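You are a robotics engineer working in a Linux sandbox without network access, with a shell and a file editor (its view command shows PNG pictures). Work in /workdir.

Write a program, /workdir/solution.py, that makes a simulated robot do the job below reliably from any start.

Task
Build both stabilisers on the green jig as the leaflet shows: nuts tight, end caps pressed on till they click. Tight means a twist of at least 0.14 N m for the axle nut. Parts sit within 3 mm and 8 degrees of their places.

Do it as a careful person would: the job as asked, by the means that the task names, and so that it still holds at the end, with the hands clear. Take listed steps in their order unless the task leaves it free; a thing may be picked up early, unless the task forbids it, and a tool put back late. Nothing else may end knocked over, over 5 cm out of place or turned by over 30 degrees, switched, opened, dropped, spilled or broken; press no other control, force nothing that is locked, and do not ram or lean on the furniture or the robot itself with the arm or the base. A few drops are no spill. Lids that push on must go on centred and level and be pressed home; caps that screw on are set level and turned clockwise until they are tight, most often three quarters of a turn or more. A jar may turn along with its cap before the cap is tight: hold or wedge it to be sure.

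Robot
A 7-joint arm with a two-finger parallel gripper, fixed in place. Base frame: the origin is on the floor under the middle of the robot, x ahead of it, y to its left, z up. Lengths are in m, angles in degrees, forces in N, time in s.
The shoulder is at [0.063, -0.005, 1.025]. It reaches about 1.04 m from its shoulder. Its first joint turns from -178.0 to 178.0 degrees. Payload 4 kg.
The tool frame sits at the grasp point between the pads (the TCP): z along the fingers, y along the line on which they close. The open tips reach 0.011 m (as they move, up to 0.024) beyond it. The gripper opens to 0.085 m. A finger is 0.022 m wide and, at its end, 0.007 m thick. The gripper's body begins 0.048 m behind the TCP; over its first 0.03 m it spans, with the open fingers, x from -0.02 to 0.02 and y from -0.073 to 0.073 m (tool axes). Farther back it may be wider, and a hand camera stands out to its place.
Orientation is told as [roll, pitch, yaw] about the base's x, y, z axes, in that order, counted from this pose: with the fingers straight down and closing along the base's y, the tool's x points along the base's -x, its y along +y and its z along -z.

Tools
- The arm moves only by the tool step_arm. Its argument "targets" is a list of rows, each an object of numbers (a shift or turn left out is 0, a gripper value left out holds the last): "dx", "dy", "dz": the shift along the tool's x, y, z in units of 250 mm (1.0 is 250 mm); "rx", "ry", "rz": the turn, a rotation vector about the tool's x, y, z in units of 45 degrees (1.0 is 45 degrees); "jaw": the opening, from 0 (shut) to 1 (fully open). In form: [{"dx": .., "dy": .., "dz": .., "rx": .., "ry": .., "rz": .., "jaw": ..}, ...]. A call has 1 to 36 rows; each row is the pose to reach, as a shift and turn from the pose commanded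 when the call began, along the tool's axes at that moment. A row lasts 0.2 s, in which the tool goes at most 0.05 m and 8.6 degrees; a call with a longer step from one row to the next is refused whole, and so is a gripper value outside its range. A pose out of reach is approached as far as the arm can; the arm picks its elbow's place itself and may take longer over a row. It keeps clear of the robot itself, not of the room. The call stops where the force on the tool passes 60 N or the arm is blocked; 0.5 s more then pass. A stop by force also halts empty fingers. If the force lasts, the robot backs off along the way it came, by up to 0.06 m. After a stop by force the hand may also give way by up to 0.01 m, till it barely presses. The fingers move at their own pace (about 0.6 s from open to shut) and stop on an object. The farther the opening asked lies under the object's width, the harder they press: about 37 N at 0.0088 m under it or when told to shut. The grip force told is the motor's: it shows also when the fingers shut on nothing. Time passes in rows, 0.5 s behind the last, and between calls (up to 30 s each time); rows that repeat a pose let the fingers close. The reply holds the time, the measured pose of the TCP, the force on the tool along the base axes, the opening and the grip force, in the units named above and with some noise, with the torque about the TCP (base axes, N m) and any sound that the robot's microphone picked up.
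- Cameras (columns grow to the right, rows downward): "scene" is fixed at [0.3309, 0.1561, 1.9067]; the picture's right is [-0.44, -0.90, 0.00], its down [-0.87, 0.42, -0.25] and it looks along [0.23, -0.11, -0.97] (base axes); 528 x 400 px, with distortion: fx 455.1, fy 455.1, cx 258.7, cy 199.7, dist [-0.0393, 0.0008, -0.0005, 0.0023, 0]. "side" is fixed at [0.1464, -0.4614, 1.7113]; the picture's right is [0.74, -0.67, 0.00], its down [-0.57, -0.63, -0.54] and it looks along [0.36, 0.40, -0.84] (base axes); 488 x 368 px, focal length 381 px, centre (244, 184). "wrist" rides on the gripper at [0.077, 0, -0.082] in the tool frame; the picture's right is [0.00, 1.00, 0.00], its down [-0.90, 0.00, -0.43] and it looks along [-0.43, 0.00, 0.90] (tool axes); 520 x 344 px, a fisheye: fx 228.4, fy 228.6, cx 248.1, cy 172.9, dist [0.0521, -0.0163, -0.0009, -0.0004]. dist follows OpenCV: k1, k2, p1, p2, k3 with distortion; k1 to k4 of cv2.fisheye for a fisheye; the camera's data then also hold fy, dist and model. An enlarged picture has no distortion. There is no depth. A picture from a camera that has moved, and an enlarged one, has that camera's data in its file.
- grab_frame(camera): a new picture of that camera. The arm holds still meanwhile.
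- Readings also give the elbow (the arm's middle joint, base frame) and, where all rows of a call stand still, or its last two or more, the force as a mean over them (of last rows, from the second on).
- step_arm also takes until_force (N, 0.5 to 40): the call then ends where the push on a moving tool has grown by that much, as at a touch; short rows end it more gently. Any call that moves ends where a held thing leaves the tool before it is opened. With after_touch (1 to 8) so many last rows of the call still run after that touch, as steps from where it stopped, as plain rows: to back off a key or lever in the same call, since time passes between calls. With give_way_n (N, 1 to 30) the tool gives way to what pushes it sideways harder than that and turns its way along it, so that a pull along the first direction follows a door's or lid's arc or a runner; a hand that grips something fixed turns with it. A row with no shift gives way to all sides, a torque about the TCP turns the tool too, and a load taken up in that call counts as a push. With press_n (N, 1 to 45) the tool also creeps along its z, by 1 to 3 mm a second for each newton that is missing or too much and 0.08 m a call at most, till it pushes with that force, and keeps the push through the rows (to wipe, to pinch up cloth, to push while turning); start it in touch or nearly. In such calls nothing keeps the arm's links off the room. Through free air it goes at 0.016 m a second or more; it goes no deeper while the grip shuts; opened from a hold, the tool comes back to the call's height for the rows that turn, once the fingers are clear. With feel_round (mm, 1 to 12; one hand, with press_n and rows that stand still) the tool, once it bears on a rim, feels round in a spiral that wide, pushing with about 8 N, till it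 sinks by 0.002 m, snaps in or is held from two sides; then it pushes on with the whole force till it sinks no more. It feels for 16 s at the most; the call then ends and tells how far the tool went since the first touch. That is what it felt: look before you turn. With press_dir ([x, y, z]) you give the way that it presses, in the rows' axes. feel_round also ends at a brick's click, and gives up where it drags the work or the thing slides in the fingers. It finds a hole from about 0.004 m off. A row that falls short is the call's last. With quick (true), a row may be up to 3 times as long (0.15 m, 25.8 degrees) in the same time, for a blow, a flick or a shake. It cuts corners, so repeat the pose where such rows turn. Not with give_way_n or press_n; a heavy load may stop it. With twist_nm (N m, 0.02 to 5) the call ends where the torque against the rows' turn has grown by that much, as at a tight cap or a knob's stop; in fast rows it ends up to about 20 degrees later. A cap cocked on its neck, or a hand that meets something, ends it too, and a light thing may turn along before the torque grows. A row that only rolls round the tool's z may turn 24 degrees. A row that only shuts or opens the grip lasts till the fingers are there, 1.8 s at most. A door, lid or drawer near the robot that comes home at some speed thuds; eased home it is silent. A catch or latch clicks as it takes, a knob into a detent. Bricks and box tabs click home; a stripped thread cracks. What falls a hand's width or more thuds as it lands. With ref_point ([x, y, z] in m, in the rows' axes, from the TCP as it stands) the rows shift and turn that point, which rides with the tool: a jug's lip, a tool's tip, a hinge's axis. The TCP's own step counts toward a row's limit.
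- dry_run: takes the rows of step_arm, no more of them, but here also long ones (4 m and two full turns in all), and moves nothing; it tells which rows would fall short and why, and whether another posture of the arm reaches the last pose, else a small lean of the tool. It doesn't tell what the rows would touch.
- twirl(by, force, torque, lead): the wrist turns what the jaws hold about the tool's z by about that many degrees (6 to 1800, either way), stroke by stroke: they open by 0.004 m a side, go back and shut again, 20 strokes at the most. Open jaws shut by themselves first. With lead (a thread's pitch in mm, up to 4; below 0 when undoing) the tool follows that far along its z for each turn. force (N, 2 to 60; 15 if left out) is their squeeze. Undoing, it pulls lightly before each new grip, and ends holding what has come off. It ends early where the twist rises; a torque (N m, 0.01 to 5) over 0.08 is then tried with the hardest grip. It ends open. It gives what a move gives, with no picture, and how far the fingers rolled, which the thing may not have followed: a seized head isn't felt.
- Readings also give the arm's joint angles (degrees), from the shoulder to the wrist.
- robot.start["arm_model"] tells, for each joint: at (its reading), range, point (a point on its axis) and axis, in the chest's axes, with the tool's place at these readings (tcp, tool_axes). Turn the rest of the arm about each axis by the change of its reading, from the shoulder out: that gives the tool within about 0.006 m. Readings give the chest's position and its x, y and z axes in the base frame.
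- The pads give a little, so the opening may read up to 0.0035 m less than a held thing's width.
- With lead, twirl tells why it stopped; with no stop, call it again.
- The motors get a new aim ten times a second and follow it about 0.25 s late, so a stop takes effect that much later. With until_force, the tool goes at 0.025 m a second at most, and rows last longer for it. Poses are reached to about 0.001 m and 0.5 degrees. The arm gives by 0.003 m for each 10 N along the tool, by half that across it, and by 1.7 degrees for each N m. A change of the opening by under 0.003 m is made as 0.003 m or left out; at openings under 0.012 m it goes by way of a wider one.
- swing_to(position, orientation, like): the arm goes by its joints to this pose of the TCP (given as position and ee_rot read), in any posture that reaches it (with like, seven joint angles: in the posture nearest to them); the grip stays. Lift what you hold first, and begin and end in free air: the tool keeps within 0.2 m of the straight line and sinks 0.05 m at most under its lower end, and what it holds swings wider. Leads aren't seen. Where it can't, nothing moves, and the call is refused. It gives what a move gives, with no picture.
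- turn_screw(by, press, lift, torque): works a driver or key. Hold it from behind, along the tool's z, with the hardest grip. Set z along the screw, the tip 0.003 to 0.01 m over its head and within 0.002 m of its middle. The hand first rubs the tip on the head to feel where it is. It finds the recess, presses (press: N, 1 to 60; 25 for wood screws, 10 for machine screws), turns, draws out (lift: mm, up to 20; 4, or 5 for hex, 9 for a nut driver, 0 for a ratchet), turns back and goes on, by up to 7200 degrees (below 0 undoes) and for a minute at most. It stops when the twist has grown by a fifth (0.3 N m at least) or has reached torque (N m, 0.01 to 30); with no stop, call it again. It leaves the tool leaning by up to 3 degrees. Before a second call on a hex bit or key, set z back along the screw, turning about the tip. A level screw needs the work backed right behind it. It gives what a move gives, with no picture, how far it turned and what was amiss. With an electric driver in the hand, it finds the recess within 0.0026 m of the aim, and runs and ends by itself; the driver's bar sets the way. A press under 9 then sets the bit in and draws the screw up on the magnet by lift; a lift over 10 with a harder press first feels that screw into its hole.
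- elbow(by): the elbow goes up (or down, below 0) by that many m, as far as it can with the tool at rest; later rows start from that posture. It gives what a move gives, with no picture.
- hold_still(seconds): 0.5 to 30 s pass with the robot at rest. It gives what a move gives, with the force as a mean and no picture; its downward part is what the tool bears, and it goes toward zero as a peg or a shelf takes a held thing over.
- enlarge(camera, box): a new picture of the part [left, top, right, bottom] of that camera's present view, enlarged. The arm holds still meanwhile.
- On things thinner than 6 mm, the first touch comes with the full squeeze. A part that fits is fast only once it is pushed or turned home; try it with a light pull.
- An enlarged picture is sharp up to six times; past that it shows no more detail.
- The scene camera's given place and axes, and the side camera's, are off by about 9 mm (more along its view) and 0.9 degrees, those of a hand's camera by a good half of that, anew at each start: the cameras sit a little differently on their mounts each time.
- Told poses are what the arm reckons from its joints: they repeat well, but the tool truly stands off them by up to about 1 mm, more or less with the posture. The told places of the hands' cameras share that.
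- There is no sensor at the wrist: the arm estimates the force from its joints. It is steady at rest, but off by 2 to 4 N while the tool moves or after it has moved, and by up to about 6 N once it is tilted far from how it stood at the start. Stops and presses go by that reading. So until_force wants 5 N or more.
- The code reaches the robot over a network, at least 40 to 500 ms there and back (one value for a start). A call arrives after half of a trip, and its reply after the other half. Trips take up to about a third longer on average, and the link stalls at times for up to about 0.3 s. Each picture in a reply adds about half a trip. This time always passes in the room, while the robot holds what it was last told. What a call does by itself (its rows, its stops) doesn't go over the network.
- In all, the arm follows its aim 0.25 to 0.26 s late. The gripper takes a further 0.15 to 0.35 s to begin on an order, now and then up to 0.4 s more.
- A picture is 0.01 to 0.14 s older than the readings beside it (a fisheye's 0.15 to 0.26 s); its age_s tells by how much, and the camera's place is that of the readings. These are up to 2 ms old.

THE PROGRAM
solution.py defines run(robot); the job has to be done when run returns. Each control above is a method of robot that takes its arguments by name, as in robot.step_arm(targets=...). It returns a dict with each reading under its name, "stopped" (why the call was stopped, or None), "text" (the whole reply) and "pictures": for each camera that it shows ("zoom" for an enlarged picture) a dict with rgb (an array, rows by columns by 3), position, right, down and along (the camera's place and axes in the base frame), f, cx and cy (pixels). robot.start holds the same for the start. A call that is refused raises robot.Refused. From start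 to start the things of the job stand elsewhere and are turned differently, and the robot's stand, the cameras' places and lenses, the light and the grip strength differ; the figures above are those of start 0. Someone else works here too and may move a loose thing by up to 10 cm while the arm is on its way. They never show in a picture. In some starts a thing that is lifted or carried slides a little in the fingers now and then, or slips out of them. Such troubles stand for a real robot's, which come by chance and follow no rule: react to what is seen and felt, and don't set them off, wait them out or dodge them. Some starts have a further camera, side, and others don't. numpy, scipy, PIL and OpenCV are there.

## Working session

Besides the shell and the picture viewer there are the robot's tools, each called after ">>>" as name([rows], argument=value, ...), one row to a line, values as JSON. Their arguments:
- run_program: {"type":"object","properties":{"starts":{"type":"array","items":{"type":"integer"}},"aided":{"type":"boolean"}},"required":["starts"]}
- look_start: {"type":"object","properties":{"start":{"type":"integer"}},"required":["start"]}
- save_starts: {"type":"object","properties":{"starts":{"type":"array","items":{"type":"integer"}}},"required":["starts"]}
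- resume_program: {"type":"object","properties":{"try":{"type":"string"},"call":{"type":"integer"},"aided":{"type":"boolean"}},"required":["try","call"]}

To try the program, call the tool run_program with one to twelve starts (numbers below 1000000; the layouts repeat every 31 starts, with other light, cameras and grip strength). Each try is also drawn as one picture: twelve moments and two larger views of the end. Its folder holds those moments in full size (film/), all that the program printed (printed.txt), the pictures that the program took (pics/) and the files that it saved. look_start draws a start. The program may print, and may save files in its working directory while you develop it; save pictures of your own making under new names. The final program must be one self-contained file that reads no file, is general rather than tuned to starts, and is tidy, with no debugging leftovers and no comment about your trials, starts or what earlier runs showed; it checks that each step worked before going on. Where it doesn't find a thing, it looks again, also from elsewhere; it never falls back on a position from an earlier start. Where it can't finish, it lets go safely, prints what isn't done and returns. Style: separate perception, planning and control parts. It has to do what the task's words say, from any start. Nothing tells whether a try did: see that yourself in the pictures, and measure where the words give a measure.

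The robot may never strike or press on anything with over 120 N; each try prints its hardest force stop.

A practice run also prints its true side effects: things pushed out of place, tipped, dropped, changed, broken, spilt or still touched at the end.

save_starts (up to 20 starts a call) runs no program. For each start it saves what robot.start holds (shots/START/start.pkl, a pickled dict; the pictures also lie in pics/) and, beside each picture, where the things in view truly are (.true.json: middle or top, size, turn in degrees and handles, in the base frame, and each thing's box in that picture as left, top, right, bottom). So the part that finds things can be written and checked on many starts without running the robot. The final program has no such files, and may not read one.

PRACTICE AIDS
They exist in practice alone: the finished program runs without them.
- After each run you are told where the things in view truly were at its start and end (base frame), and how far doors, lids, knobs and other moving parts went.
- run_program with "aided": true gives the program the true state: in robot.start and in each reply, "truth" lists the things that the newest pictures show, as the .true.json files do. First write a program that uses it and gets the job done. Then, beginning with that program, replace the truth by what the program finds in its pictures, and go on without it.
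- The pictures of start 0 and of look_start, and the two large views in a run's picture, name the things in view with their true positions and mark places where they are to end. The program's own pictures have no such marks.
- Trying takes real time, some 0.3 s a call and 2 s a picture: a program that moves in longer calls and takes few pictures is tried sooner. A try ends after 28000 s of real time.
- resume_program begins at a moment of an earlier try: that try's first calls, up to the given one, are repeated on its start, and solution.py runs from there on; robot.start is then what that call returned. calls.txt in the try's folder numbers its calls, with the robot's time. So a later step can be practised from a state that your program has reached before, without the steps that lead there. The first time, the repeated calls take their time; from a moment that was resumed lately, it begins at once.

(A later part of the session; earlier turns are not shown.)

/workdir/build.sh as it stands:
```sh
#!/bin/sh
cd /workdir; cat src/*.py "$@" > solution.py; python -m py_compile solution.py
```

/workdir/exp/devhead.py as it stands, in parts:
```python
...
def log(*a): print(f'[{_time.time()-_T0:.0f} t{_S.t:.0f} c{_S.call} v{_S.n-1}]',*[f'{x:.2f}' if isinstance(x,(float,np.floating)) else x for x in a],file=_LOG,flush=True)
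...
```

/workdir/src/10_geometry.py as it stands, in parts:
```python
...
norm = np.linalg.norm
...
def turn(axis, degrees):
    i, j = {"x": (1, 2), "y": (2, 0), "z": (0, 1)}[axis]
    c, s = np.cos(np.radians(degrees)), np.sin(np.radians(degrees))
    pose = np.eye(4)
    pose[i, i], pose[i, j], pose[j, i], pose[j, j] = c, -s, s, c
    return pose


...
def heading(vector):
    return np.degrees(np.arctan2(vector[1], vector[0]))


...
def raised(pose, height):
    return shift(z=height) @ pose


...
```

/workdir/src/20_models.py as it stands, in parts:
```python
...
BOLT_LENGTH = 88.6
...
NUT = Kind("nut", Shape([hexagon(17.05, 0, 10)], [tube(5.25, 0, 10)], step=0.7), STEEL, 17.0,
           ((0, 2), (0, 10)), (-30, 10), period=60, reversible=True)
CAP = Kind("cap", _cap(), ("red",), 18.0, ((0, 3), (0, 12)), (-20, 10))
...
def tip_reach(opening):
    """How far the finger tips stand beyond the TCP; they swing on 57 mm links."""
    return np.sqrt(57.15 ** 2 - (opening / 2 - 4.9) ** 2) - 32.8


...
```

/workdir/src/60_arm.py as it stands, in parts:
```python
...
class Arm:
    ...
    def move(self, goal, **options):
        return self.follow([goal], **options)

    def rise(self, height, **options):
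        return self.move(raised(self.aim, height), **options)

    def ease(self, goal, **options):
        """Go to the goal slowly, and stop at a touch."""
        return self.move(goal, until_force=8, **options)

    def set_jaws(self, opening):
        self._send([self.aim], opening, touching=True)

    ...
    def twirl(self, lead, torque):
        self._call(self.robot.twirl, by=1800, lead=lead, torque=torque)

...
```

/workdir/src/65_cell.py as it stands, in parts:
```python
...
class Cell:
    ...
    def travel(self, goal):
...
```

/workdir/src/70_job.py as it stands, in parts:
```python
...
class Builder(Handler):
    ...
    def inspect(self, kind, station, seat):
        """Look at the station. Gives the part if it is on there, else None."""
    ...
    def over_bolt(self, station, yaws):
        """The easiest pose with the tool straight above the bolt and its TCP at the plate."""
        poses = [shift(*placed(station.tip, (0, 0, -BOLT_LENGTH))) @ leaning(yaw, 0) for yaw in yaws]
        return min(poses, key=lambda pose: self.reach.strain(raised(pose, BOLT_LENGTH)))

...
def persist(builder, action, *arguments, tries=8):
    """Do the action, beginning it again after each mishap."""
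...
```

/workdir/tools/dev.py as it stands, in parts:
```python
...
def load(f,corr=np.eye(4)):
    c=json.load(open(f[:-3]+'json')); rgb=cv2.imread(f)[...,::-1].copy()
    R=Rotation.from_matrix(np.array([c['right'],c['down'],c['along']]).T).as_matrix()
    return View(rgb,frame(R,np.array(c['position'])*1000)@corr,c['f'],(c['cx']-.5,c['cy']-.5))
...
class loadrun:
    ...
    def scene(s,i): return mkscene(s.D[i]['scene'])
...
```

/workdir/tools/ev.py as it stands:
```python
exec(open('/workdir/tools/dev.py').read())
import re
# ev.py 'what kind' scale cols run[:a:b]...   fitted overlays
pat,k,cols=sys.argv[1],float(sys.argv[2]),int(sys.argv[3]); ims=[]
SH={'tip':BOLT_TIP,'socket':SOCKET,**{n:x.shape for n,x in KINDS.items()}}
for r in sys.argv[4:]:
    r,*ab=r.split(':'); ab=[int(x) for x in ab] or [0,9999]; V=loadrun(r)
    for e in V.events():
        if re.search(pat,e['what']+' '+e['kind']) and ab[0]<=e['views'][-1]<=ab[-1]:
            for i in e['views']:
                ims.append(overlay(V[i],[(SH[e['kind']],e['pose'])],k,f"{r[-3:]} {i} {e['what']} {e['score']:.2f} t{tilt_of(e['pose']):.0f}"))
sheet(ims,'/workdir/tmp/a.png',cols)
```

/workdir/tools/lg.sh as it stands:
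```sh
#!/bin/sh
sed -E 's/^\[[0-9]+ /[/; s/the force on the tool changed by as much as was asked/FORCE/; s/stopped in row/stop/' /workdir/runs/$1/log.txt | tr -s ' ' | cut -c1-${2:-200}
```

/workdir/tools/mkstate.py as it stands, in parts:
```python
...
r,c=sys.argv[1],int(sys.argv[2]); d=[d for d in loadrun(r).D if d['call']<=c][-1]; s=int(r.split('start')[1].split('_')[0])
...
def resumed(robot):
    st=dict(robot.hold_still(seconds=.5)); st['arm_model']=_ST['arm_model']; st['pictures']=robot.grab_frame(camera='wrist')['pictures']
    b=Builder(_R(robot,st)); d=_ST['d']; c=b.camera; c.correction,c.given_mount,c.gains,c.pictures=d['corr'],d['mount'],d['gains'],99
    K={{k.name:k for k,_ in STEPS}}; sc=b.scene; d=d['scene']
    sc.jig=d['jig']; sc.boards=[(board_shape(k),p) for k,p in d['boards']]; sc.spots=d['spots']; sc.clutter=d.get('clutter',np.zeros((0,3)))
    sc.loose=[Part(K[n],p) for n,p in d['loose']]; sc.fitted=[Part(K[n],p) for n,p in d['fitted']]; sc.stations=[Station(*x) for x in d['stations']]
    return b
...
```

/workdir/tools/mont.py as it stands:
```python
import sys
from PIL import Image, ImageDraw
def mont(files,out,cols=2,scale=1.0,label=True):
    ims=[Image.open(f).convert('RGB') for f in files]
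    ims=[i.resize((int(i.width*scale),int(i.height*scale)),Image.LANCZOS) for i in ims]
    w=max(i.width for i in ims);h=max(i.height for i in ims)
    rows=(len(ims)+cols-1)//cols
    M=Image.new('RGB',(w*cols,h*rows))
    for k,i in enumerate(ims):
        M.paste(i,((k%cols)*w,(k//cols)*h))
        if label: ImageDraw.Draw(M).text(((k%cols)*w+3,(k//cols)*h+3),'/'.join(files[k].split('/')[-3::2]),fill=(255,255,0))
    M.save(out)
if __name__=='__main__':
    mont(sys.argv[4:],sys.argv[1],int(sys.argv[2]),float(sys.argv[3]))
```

```bash
cd /workdir && r=$(ls runs | tail -1); echo $r; tools/lg.sh $r 330;  python tools/mont.py tmp/a.png 3 0.8 runs/$r/pics/*wrist.png
```

```text
015_start44
[t770 c1 v-1] 17.50 10.90
[t772 c2 v-1] 17.50 11.10 796.40
[t773 c3 v-1] 17.50 10.80
[t774 c4 v-1] 17.50 10.60
[t781 c9 v0] tip 0.32 [0.3 0.4]
[t781 c9 v0] onbolt nut 0.74 [-0.7 -0.4 9.8 -0.3 0.2 0.1]
[t848 c13 v0] said: fingers rolled: 890.0 | strokes: 6 [-1.3 0. -1.2] op 25.90
[t920 c15 v0] said: fingers rolled: 900.0 | strokes: 6 [ 0.1 -0.1 0.2] op 25.90
[t969 c17 v0] said: fingers rolled: 373.0 | strokes: 5 | stopped: the twist at the wrist rose to the torque asked for [-2.3 -0.2 -0.8] op 25.90
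[t973 c21 v1] tip 0.45 [ 0. -0.2]
[t973 c21 v1] onbolt nut 0.62 [ 0.3 -0.1 1.4 0. 0.2 33.5]
[t973 c21 v1] TIGHT
[t977 c25 v2] tip 0.37 [0.4 0.1]
[t977 c25 v2] onbolt nut 0.84 [ 0.5 0.3 10.1 -0.2 0.3 -0.2]
[t1045 c29 v2] said: fingers rolled: 910.0 | strokes: 6 [-1.1 0.3 -0.8] op 25.90
[t1116 c31 v2] said: fingers rolled: 900.0 | strokes: 6 [-1.1 -1. 0. ] op 25.90
[t1165 c33 v2] said: fingers rolled: 361.0 | strokes: 5 | stopped: the twist at the wrist rose to the torque asked for [-0.8 0.6 0.6] op 25.90
[t1169 c37 v3] tip 0.45 [-0.6 -0. ]
[t1169 c37 v3] onbolt nut 0.64 [ 0.8 0.8 1.6 0.1 0.1 31.9]
[t1169 c37 v3] TIGHT
[t1174 c40 v3] hold [0.2, -0.1, -163.0] [0.02, -0.44, -0.03] [-2.1, 0.0, -0.7] -29.10 0.03 0.00
[t1178 c41 v3] hold [-0.1, 0.3, -163.0] [-0.12, -0.21, -0.1] [-0.6, 0.9, -0.8] -29.00 0.02 37.50
[t1182 c42 v3] turn 1
[t1182 c42 v3] hold [-0.1, 0.3, -163.9] [-0.3, -0.18, -0.03] [-0.8, 1.5, -1.0] -29.90 0.02 37.70
[t1186 c43 v3] turn 1
[t1186 c43 v3] hold [-0.1, 0.2, -165.0] [-0.18, -0.12, 0.15] [-3.5, 1.7, -0.2] -30.70 0.02 38.00
[t1189 c44 v3] turn 1
[t1189 c44 v3] hold [-0.3, -0.1, -165.9] [-0.09, -0.22, 0.14] [-3.3, 1.8, -1.0] -31.20 0.02 37.70
[t1193 c45 v3] turn 1
[t1193 c45 v3] hold [-0.3, -0.2, -167.0] [-0.21, -0.12, 0.16] [-3.0, 2.3, -1.1] -32.10 0.02 37.80
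[t1198 c46 v3] turn -4
[t1198 c46 v3] hold [-0.3, 0.0, -163.4] [-0.25, -0.15, -0.1] [-0.6, 0.7, -1.1] -29.10 0.02 37.80
[t1202 c47 v3] turn -1
[t1202 c47 v3] hold [-0.2, 0.1, -162.4] [-0.23, -0.28, -0.15] [-0.1, -0.7, 0.4] -28.30 0.02 37.60
[t1206 c48 v3] turn -1
[t1206 c48 v3] hold [-0.2, 0.1, -161.3] [-0.16, -0.23, -0.18] [-0.7, 0.1, -0.4] -27.40 0.02 38.20
[t1210 c49 v3] turn -1
[t1210 c49 v3] hold [-0.1, 0.3, -160.3] [-0.38, -0.29, -0.21] [1.0, 0.2, -1.2] -26.60 0.02 37.80
[t1213 c50 v3] turn -1
[t1213 c50 v3] hold [-0.1, 0.3, -159.3] [-0.32, -0.13, -0.09] [-1.1, 0.7, -0.6] -25.80 0.02 38.20
[t1218 c51 v3] turn -2
[t1218 c51 v3] hold [-0.1, 0.2, -157.2] [-0.23, -0.28, -0.14] [-1.2, -2.6, -1.5] -24.00 0.02 38.00
[t1222 c52 v3] turn -2
[t1222 c52 v3] hold [-0.2, 0.3, -155.3] [-0.4, -0.17, -0.12] [0.2, 0.1, -1.8] -22.30 0.02 38.10
[t1227 c53 v3] turn -4
[t1227 c53 v3] hold [0.0, 0.0, -151.3] [-0.28, -0.14, -0.13] [-0.6, 1.0, -0.9] -18.90 0.02 37.90
[t1232 c54 v3] turn -4
[t1232 c54 v3] hold [0.2, 0.1, -147.4] [-0.25, -0.06, 0.05] [-0.2, 0.7, -0.4] -15.70 0.02 38.10
[t1246 c55 v3] said: fingers rolled: 2.0 | strokes: 2 | stopped: the twist at the wrist rose to the torque asked for [-0.5 -1.4 -0.5] op 25.90
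[t1246 c55 v3] twirled 0.25
[t1258 c56 v3] said: fingers rolled: 2.0 | strokes: 2 | stopped: the twist at the wrist rose to the torque asked for [-1.1 1. -2.2] op 25.90
[t1258 c56 v3] twirled 0.25
[t1269 c57 v3] said: fingers rolled: 1.0 | strokes: 2 | stopped: the twist at the wrist rose to the torque asked for [-1.3 0.7 -0.1] op 26.40
[t1269 c57 v3] twirled 0.35
[t1314 c58 v3] said: fingers rolled: 187.0 | strokes: 6 | stopped: the twist at the wrist rose to the torque asked for [-1.3 1.1 -1.5] op 26.40
[t1314 c58 v3] twirled 0.50
[t1374 c59 v3] said: fingers rolled: 540.0 | strokes: 5 | stopped: the grip shut on nothing [-0.9 -0.2 -0.5] op 9.60
[t1374 c59 v3] twirled 0.80
[t1435 c60 v3] said: fingers rolled: 870.0 | strokes: 6 [-1.1 -1.2 -1.1] op 15.10
[t1435 c60 v3] twirled 1.20
[t1448 c65 v4] tip 0.42 [0.4 0.2]
[t1448 c65 v4] onbolt nut 0.84 [ 0.2 0.2 1.2 0.1 -0.2 22.2]
```

View /workdir/tmp/a.png

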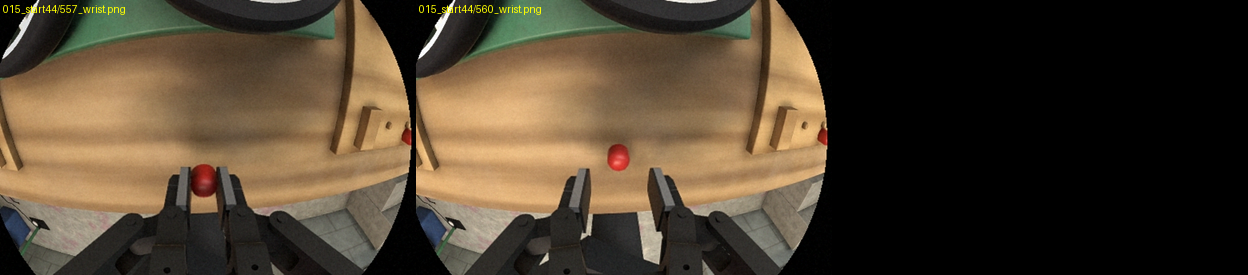

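```bash
cd /workdir
grep -n "twirl\|enlarge" runs/015_start44/calls.txt | tail -18 | tr '\n' ';'; tail -1 runs/015_start44/calls.txt; python - <<'E'
import json,glob
print(json.load(open(glob.glob('/workdir/shots/0/pics/*scene.true.json')[0]))[:2] if glob.glob('/workdir/shots/0/pics/*scene.true.json') else glob.glob('/workdir/shots/0/**',recursive=True))
E
```

```text
499:499 762.5 s enlarge;515:515 781.0 s enlarge;519:519 848.2 s twirl;521:521 919.7 s twirl;523:523 969.1 s twirl;527:527 973.2 s enlarge;531:531 977.4 s enlarge;535:535 1044.8 s twirl;537:537 1116.4 s twirl;539:539 1164.8 s twirl;543:543 1168.8 s enlarge;576:576 1245.7 s twirl;577:577 1257.5 s twirl;578:578 1269.2 s twirl;579:579 1313.5 s twirl;580:580 1374.0 s twirl;581:581 1434.7 s twirl;586:586 1447.7 s enlarge;586 1447.7 s enlargeTraceback (most recent call last):
  File "<stdin>", line 2, in <module>
KeyError: slice(None, 2, None)
```

```bash
cd /workdir && python tools/mkstate.py 015_start44 37 && cat > exp/r1.py <<'E'
def run(robot):
    b=resumed(robot); arm=b.arm; st=b.scene.stations[1]; seat=raised(st.tip,67.6-BOLT_LENGTH)
    def tr(full=False):
        T=[t for t in robot.grab_frame(camera='wrist')['truth'] if norm(1000*np.array(t['centre'][:2])-st.tip[:2,3])<20 and any(n in t['name'] for n in('nut','bolt','cap'))]
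        return T if full else ' '.join(f"{t['name'][-3:]} {t['yaw']} {t['centre'][2]}" for t in T)
    def mom(a):
        R=[robot.hold_still(seconds=.5) for _ in range(3)]; log(a,'yaw',R[-1]['ee_rot'][2],'Mz',[r['moment'][2] for r in R],R[-1]['grip_width'],tr())
    def grab():
        nut=b.inspect(NUT,st,seat)
        tool=b.over_bolt(st,heading(nut.pose[:3,0])+np.arange(30,360,60))
        grip=raised(tool,seat[2,3]-tool[2,3]+tip_reach(NUT.width)+2.5)
        b.travel(raised(grip,45)); arm.set_jaws(29); arm.ease(grip); mom('open'); arm.set_jaws(0); mom('shut')
    log(tr(True)); grab(); tot=0
    for a in [2]*2+[-6]*10+[10]*3+[4]*12:
        tot+=a; arm.move(arm.aim@turn('z',a),turn_step=2,touching=True); mom(tot)
    for tq in (.25,.4):
        arm.move(arm.aim@turn('z',-78 if tq==.25 else -60),turn_step=5,touching=True); mom('loose')
        arm.twirl(1.5,tq); log('twirled',tq,tr()); arm.twirl(1.5,tq); log('twirled',tq,tr())
        arm.rise(40,step=15)
        if tq==.25: grab()
    for st in b.scene.stations:
        persist(b,b.fit,CAP,78.0,st); log(tr())
E
./build.sh exp/devhead.py exp/state.py exp/r1.py
```

```text
37 inspect ['cap', 'cap'] 16
```

>>> resume_program(try="015_start44", call=543, aided=true)

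```text
start 44: the program ran to its end; ended at 1497 s after 254 calls; force stops 0; side effects: none; picture: runs/016_start44/film.png
truly, at the start (base frame, m): stabiliser jig middle [0.456, 0.484, 0.818], turned -45.0 degrees; axle bolt middle [0.028, 0.549, 0.747], turned -78.0 degrees; brass bush middle [0.124, 0.651, 0.771], turned -48.0 degrees; stabiliser wheel middle [-0.009, 0.75, 0.769], turned 68.0 degrees; wide washer middle [0.196, 0.647, 0.762], turned -48.0 degrees; wide washer middle [0.159, 0.613, 0.762], turned -48.0 degrees; spacer middle [0.277, 0.414, 0.746], turned 176.0 degrees; cranked bracket middle [0.229, 0.549, 0.796], turned -48.0 degrees; axle bolt middle [0.414, 0.335, 0.784], turned 70.0 degrees; brass bush middle [0.617, 0.154, 0.771], turned -45.0 degrees; stabiliser wheel middle [0.614, 0.02, 0.768], turned 61.0 degrees; wide washer middle [0.615, 0.226, 0.762], turned -45.0 degrees; wide washer middle [0.58, 0.191, 0.762], turned -45.0 degrees; spacer middle [0.472, 0.147, 0.746], turned -14.0 degrees; cranked bracket middle [0.519, 0.264, 0.796], turned -45.0 degrees; axle nut middle [0.071, 0.501, 0.745], turned 153.0 degrees
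truly, at the end (base frame, m): stabiliser jig middle [0.456, 0.484, 0.818], turned -45.0 degrees; stabiliser wheel middle [0.371, 0.502, 0.79], turned 37.0 degrees; wide washer middle [0.371, 0.502, 0.811], turned -48.0 degrees; wide washer middle [0.372, 0.502, 0.829], turned -46.0 degrees; spacer middle [0.372, 0.502, 0.818], turned 157.0 degrees; cranked bracket middle [0.419, 0.55, 0.856], turned -44.0 degrees; stabiliser wheel middle [0.473, 0.4, 0.79], turned 53.0 degrees; wide washer middle [0.473, 0.4, 0.829], turned -26.0 degrees; cranked bracket middle [0.521, 0.448, 0.856], turned -46.0 degrees; axle nut middle [0.372, 0.502, 0.835], turned 109.0 degrees; end cap middle [0.372, 0.502, 0.851], turned -161.0 degrees; axle nut middle [0.474, 0.4, 0.835], turned 41.0 degrees; end cap middle [0.474, 0.4, 0.851], turned 117.0 degrees; right stabiliser parts board middle [0.608, 0.163, 0.782], turned -45.0 degrees; stabiliser leaflet middle [0.689, 0.721, 0.873], turned -57.0 degrees; left stabiliser parts board middle [0.132, 0.642, 0.782], turned -48.0 degrees
```

```bash
cd /workdir && r=$(ls runs | tail -1); echo $r; tools/lg.sh $r 400 | sed 's/; the commanded.*got//'
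```

```text
016_start44
[t1170 c0 v-1] [{'name': 'axle bolt', 'centre': [0.474, 0.4, 0.807], 'size': [0.023, 0.023, 0.089], 'yaw': -49.0, 'tilt': 0, 'foot_top_z': [0.762, 0.852]}, {'name': 'axle nut', 'centre': [0.474, 0.4, 0.835], 'size': [0.017, 0.02, 0.01], 'yaw': 47.0, 'tilt': 0, 'foot_top_z': [0.83, 0.84]}]
[t1172 c3 v0] tip 0.45 [-0.6 -0.1]
[t1172 c3 v0] onbolt nut 0.60 [ 0.6 0.5 2.7 0.2 -0.9 31.8]
[t1178 c6 v0] open yaw -163.20 Mz [-0.02, -0.03, -0.03] 0.03 olt -49.0 0.807 nut 47.0 0.835
[t1183 c7 v0] shut yaw -163.10 Mz [-0.03, -0.04, -0.03] 0.02 olt -49.0 0.807 nut 47.0 0.835
[t1188 c8 v0] 2 yaw -164.70 Mz [0.22, 0.13, 0.11] 0.02 olt -50.0 0.807 nut 45.0 0.835
[t1192 c9 v0] 4 yaw -166.80 Mz [0.31, 0.23, 0.23] 0.02 olt -51.0 0.807 nut 44.0 0.835
[t1197 c10 v0] -2 yaw -161.20 Mz [-0.19, -0.12, -0.12] 0.02 olt -49.0 0.807 nut 48.0 0.835
[t1202 c11 v0] -8 yaw -155.40 Mz [-0.23, -0.18, -0.15] 0.02 olt -48.0 0.807 nut 53.0 0.835
[t1207 c12 v0] -14 yaw -149.30 Mz [-0.25, -0.23, -0.19] 0.02 olt -48.0 0.807 nut 60.0 0.835
[t1212 c13 v0] -20 yaw -143.10 Mz [-0.08, -0.07, -0.06] 0.02 olt -48.0 0.807 nut 66.0 0.835
[t1217 c14 v0] -26 yaw -137.00 Mz [-0.09, -0.06, -0.06] 0.02 olt -47.0 0.807 nut 72.0 0.835
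[t1222 c15 v0] -32 yaw -131.20 Mz [-0.16, -0.15, -0.14] 0.02 olt -47.0 0.807 nut 78.0 0.835
[t1227 c16 v0] -38 yaw -125.20 Mz [-0.12, -0.11, -0.11] 0.02 olt -47.0 0.807 nut 84.0 0.835
[t1232 c17 v0] -44 yaw -119.00 Mz [-0.04, -0.05, -0.03] 0.02 olt -46.0 0.807 nut 90.0 0.835
[t1237 c18 v0] -50 yaw -113.00 Mz [-0.05, -0.02, -0.03] 0.02 olt -45.0 0.807 nut 97.0 0.835
[t1242 c19 v0] -56 yaw -107.30 Mz [0.0, -0.02, -0.01] 0.02 olt -45.0 0.807 nut 102.0 0.835
[t1247 c20 v0] -46 yaw -117.20 Mz [-0.09, -0.09, -0.09] 0.02 olt -45.0 0.807 nut 93.0 0.835
[t1252 c21 v0] -36 yaw -127.00 Mz [-0.02, -0.02, -0.02] 0.02 olt -47.0 0.807 nut 83.0 0.835
[t1258 c22 v0] -26 yaw -137.00 Mz [0.12, 0.11, 0.1] 0.02 olt -48.0 0.807 nut 73.0 0.835
[t1263 c23 v0] -22 yaw -141.10 Mz [0.08, 0.06, 0.03] 0.02 olt -48.0 0.807 nut 69.0 0.835
[t1267 c24 v0] -18 yaw -145.00 Mz [0.0, -0.02, -0.05] 0.02 olt -49.0 0.807 nut 65.0 0.835
[t1272 c25 v0] -14 yaw -148.80 Mz [0.12, 0.09, 0.07] 0.02 olt -49.0 0.807 nut 61.0 0.835
[t1276 c26 v0] -10 yaw -153.00 Mz [0.07, -0.02, -0.05] 0.02 olt -50.0 0.807 nut 57.0 0.835
[t1281 c27 v0] -6 yaw -156.90 Mz [0.11, 0.06, 0.01] 0.02 olt -51.0 0.807 nut 53.0 0.835
[t1286 c28 v0] -2 yaw -160.80 Mz [0.01, -0.04, -0.07] 0.02 olt -51.0 0.807 nut 49.0 0.835
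[t1291 c29 v0] 2 yaw -164.80 Mz [0.07, 0.02, 0.01] 0.02 olt -51.0 0.807 nut 46.0 0.835
[t1296 c30 v0] 6 yaw -168.50 Mz [0.06, 0.06, 0.06] 0.02 olt -51.0 0.807 nut 43.0 0.835
[t1300 c31 v0] 10 yaw -172.70 Mz [0.23, 0.19, 0.13] 0.02 olt -51.0 0.807 nut 40.0 0.835
[t1305 c32 v0] 14 yaw -176.80 Mz [0.29, 0.27, 0.24] 0.02 olt -51.0 0.807 nut 39.0 0.835
[t1310 c33 v0] 18 yaw 179.30 Mz [0.3, 0.23, 0.17] 0.02 olt -51.0 0.807 nut 38.0 0.835
[t1314 c34 v0] 22 yaw 175.10 Mz [0.2, 0.17, 0.15] 0.02 olt -51.0 0.807 nut 38.0 0.835
[t1322 c35 v0] loose yaw -107.40 Mz [-0.11, -0.13, -0.14] 0.02 olt -49.0 0.807 nut 102.0 0.835
[t1339 c36 v0] said: fingers rolled: 31.0 | strokes: 2 | stopped: the twist at the wrist rose to the torque asked for [-0.8 -0.3 -0.3] op 25.90
[t1339 c36 v0] twirled 0.25 olt -49.0 0.807 nut 52.0 0.835
[t1351 c37 v0] said: fingers rolled: 2.0 | strokes: 2 | stopped: the twist at the wrist rose to the torque asked for [-2.2 -0.1 -0.5] op 25.90
[t1351 c37 v0] twirled 0.25 olt -49.0 0.807 nut 47.0 0.835
[t1355 c41 v1] tip 0.42 [-0.1 -0.4]
[t1355 c41 v1] onbolt nut 0.75 [-0.4 0.2 1.1 -0.2 -0.1 31.8]
[t1362 c44 v1] open yaw -163.30 Mz [-0.07, -0.08, -0.09] 0.03 olt -49.0 0.807 nut 47.0 0.835
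[t1367 c45 v1] shut yaw -163.20 Mz [-0.07, -0.07, -0.08] 0.02 olt -49.0 0.807 nut 47.0 0.835
[t1374 c46 v1] loose yaw -103.40 Mz [-0.13, -0.12, -0.13] 0.02 olt -48.0 0.807 nut 106.0 0.835
[t1391 c47 v1] said: fingers rolled: 41.0 | strokes: 2 | stopped: the twist at the wrist rose to the torque asked for [-1.3 -0.2 0.1] op 26.40
[t1391 c47 v1] twirled 0.40 olt -50.0 0.807 nut 44.0 0.835
[t1403 c48 v1] said: fingers rolled: 2.0 | strokes: 2 | stopped: the twist at the wrist rose to the torque asked for [-0.1 -0.8 0. ] op 26.40
[t1403 c48 v1] twirled 0.40 olt -50.0 0.807 nut 41.0 0.835
[t1405 c49 v1] FIT cap left
[t1413 c55 v3] pinpoint cap 0.63@43,-194 z -22.91 [ 0.8 0.6 -0.7]
[t1422 c60 v3] picked lean -0.30 [-0.1 0. 27. ] op 17.50 37.50 [ 39. 37. -12.1 109. 12.7 35. -9.7]
[t1426 c63 v4] held cap 0.55 [ 0.5 0.1 -1.4 0.2 -0.6 0. ]
[t1426 c63 v4] tip 0.43 [-0.1 -0.5]
[t1431 c67 v4] enter True [ 0.2 0.2 -3.9] [ 0. 2.1 -0.1]
[t1432 c68 v4] let go at [-72.1 -47.6 81.8] tilt 0.37 [-0.8 1.2 4.8]
[t1438 c73 v5] onbolt cap 0.73 [-0.2 -0.4 1.8 2.2 -1.4 -0.1]
[t1443 c76 v5] said: stop 1: FORCE [0.2 0.2 2.2] op 0.00
[t1446 c77 v5] said: heard: snap [-3.9 -7.6 29. ] op 0.00
[t1449 c81 v6] onbolt cap 0.72 [ 0.4 0.6 2. 0.2 -0.1 -0. ]
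[t1449 c81 v6] nut 109.0 0.835 cap -161.0 0.851
[t1449 c81 v6] FIT cap right
[t1458 c87 v8] pinpoint cap 0.53@299,-184 z -10.44 [ 0.6 0.3 -0.2]
[t1468 c92 v8] picked lean 0.00 [ 0.5 0. 26.6] op 17.50 37.70 [ 6.8 42.5 -15.5 93.6 14.3 45.9 31. ]
[t1472 c95 v9] held cap 0.37 [ 0.6 0.1 -1.9 0.1 -1.3 -0. ]
[t1472 c95 v9] tip 0.47 [-0.3 -0.3]
[t1478 c99 v9] enter True [ 0.2 0.5 -4.3] [-0.2 2.2 0.2]
[t1479 c100 v9] let go at [ 72.1 -47.8 81.9] tilt 0.26 [0.2 2.1 6.3]
[t1484 c105 v10] onbolt cap 0.74 [-0. -0.1 2.7 1.7 -1.1 0. ]
[t1490 c108 v10] said: stop 1: FORCE [-1.8 0.4 0.3] op 0.00
[t1493 c109 v10] said: heard: snap [-8.3 -5.7 28.7] op 0.00
[t1497 c113 v11] onbolt cap 0.75 [ 0.2 0.2 1.4 1.2 -2. 0.1]
[t1497 c113 v11] nut 41.0 0.835 cap 117.0 0.851
```

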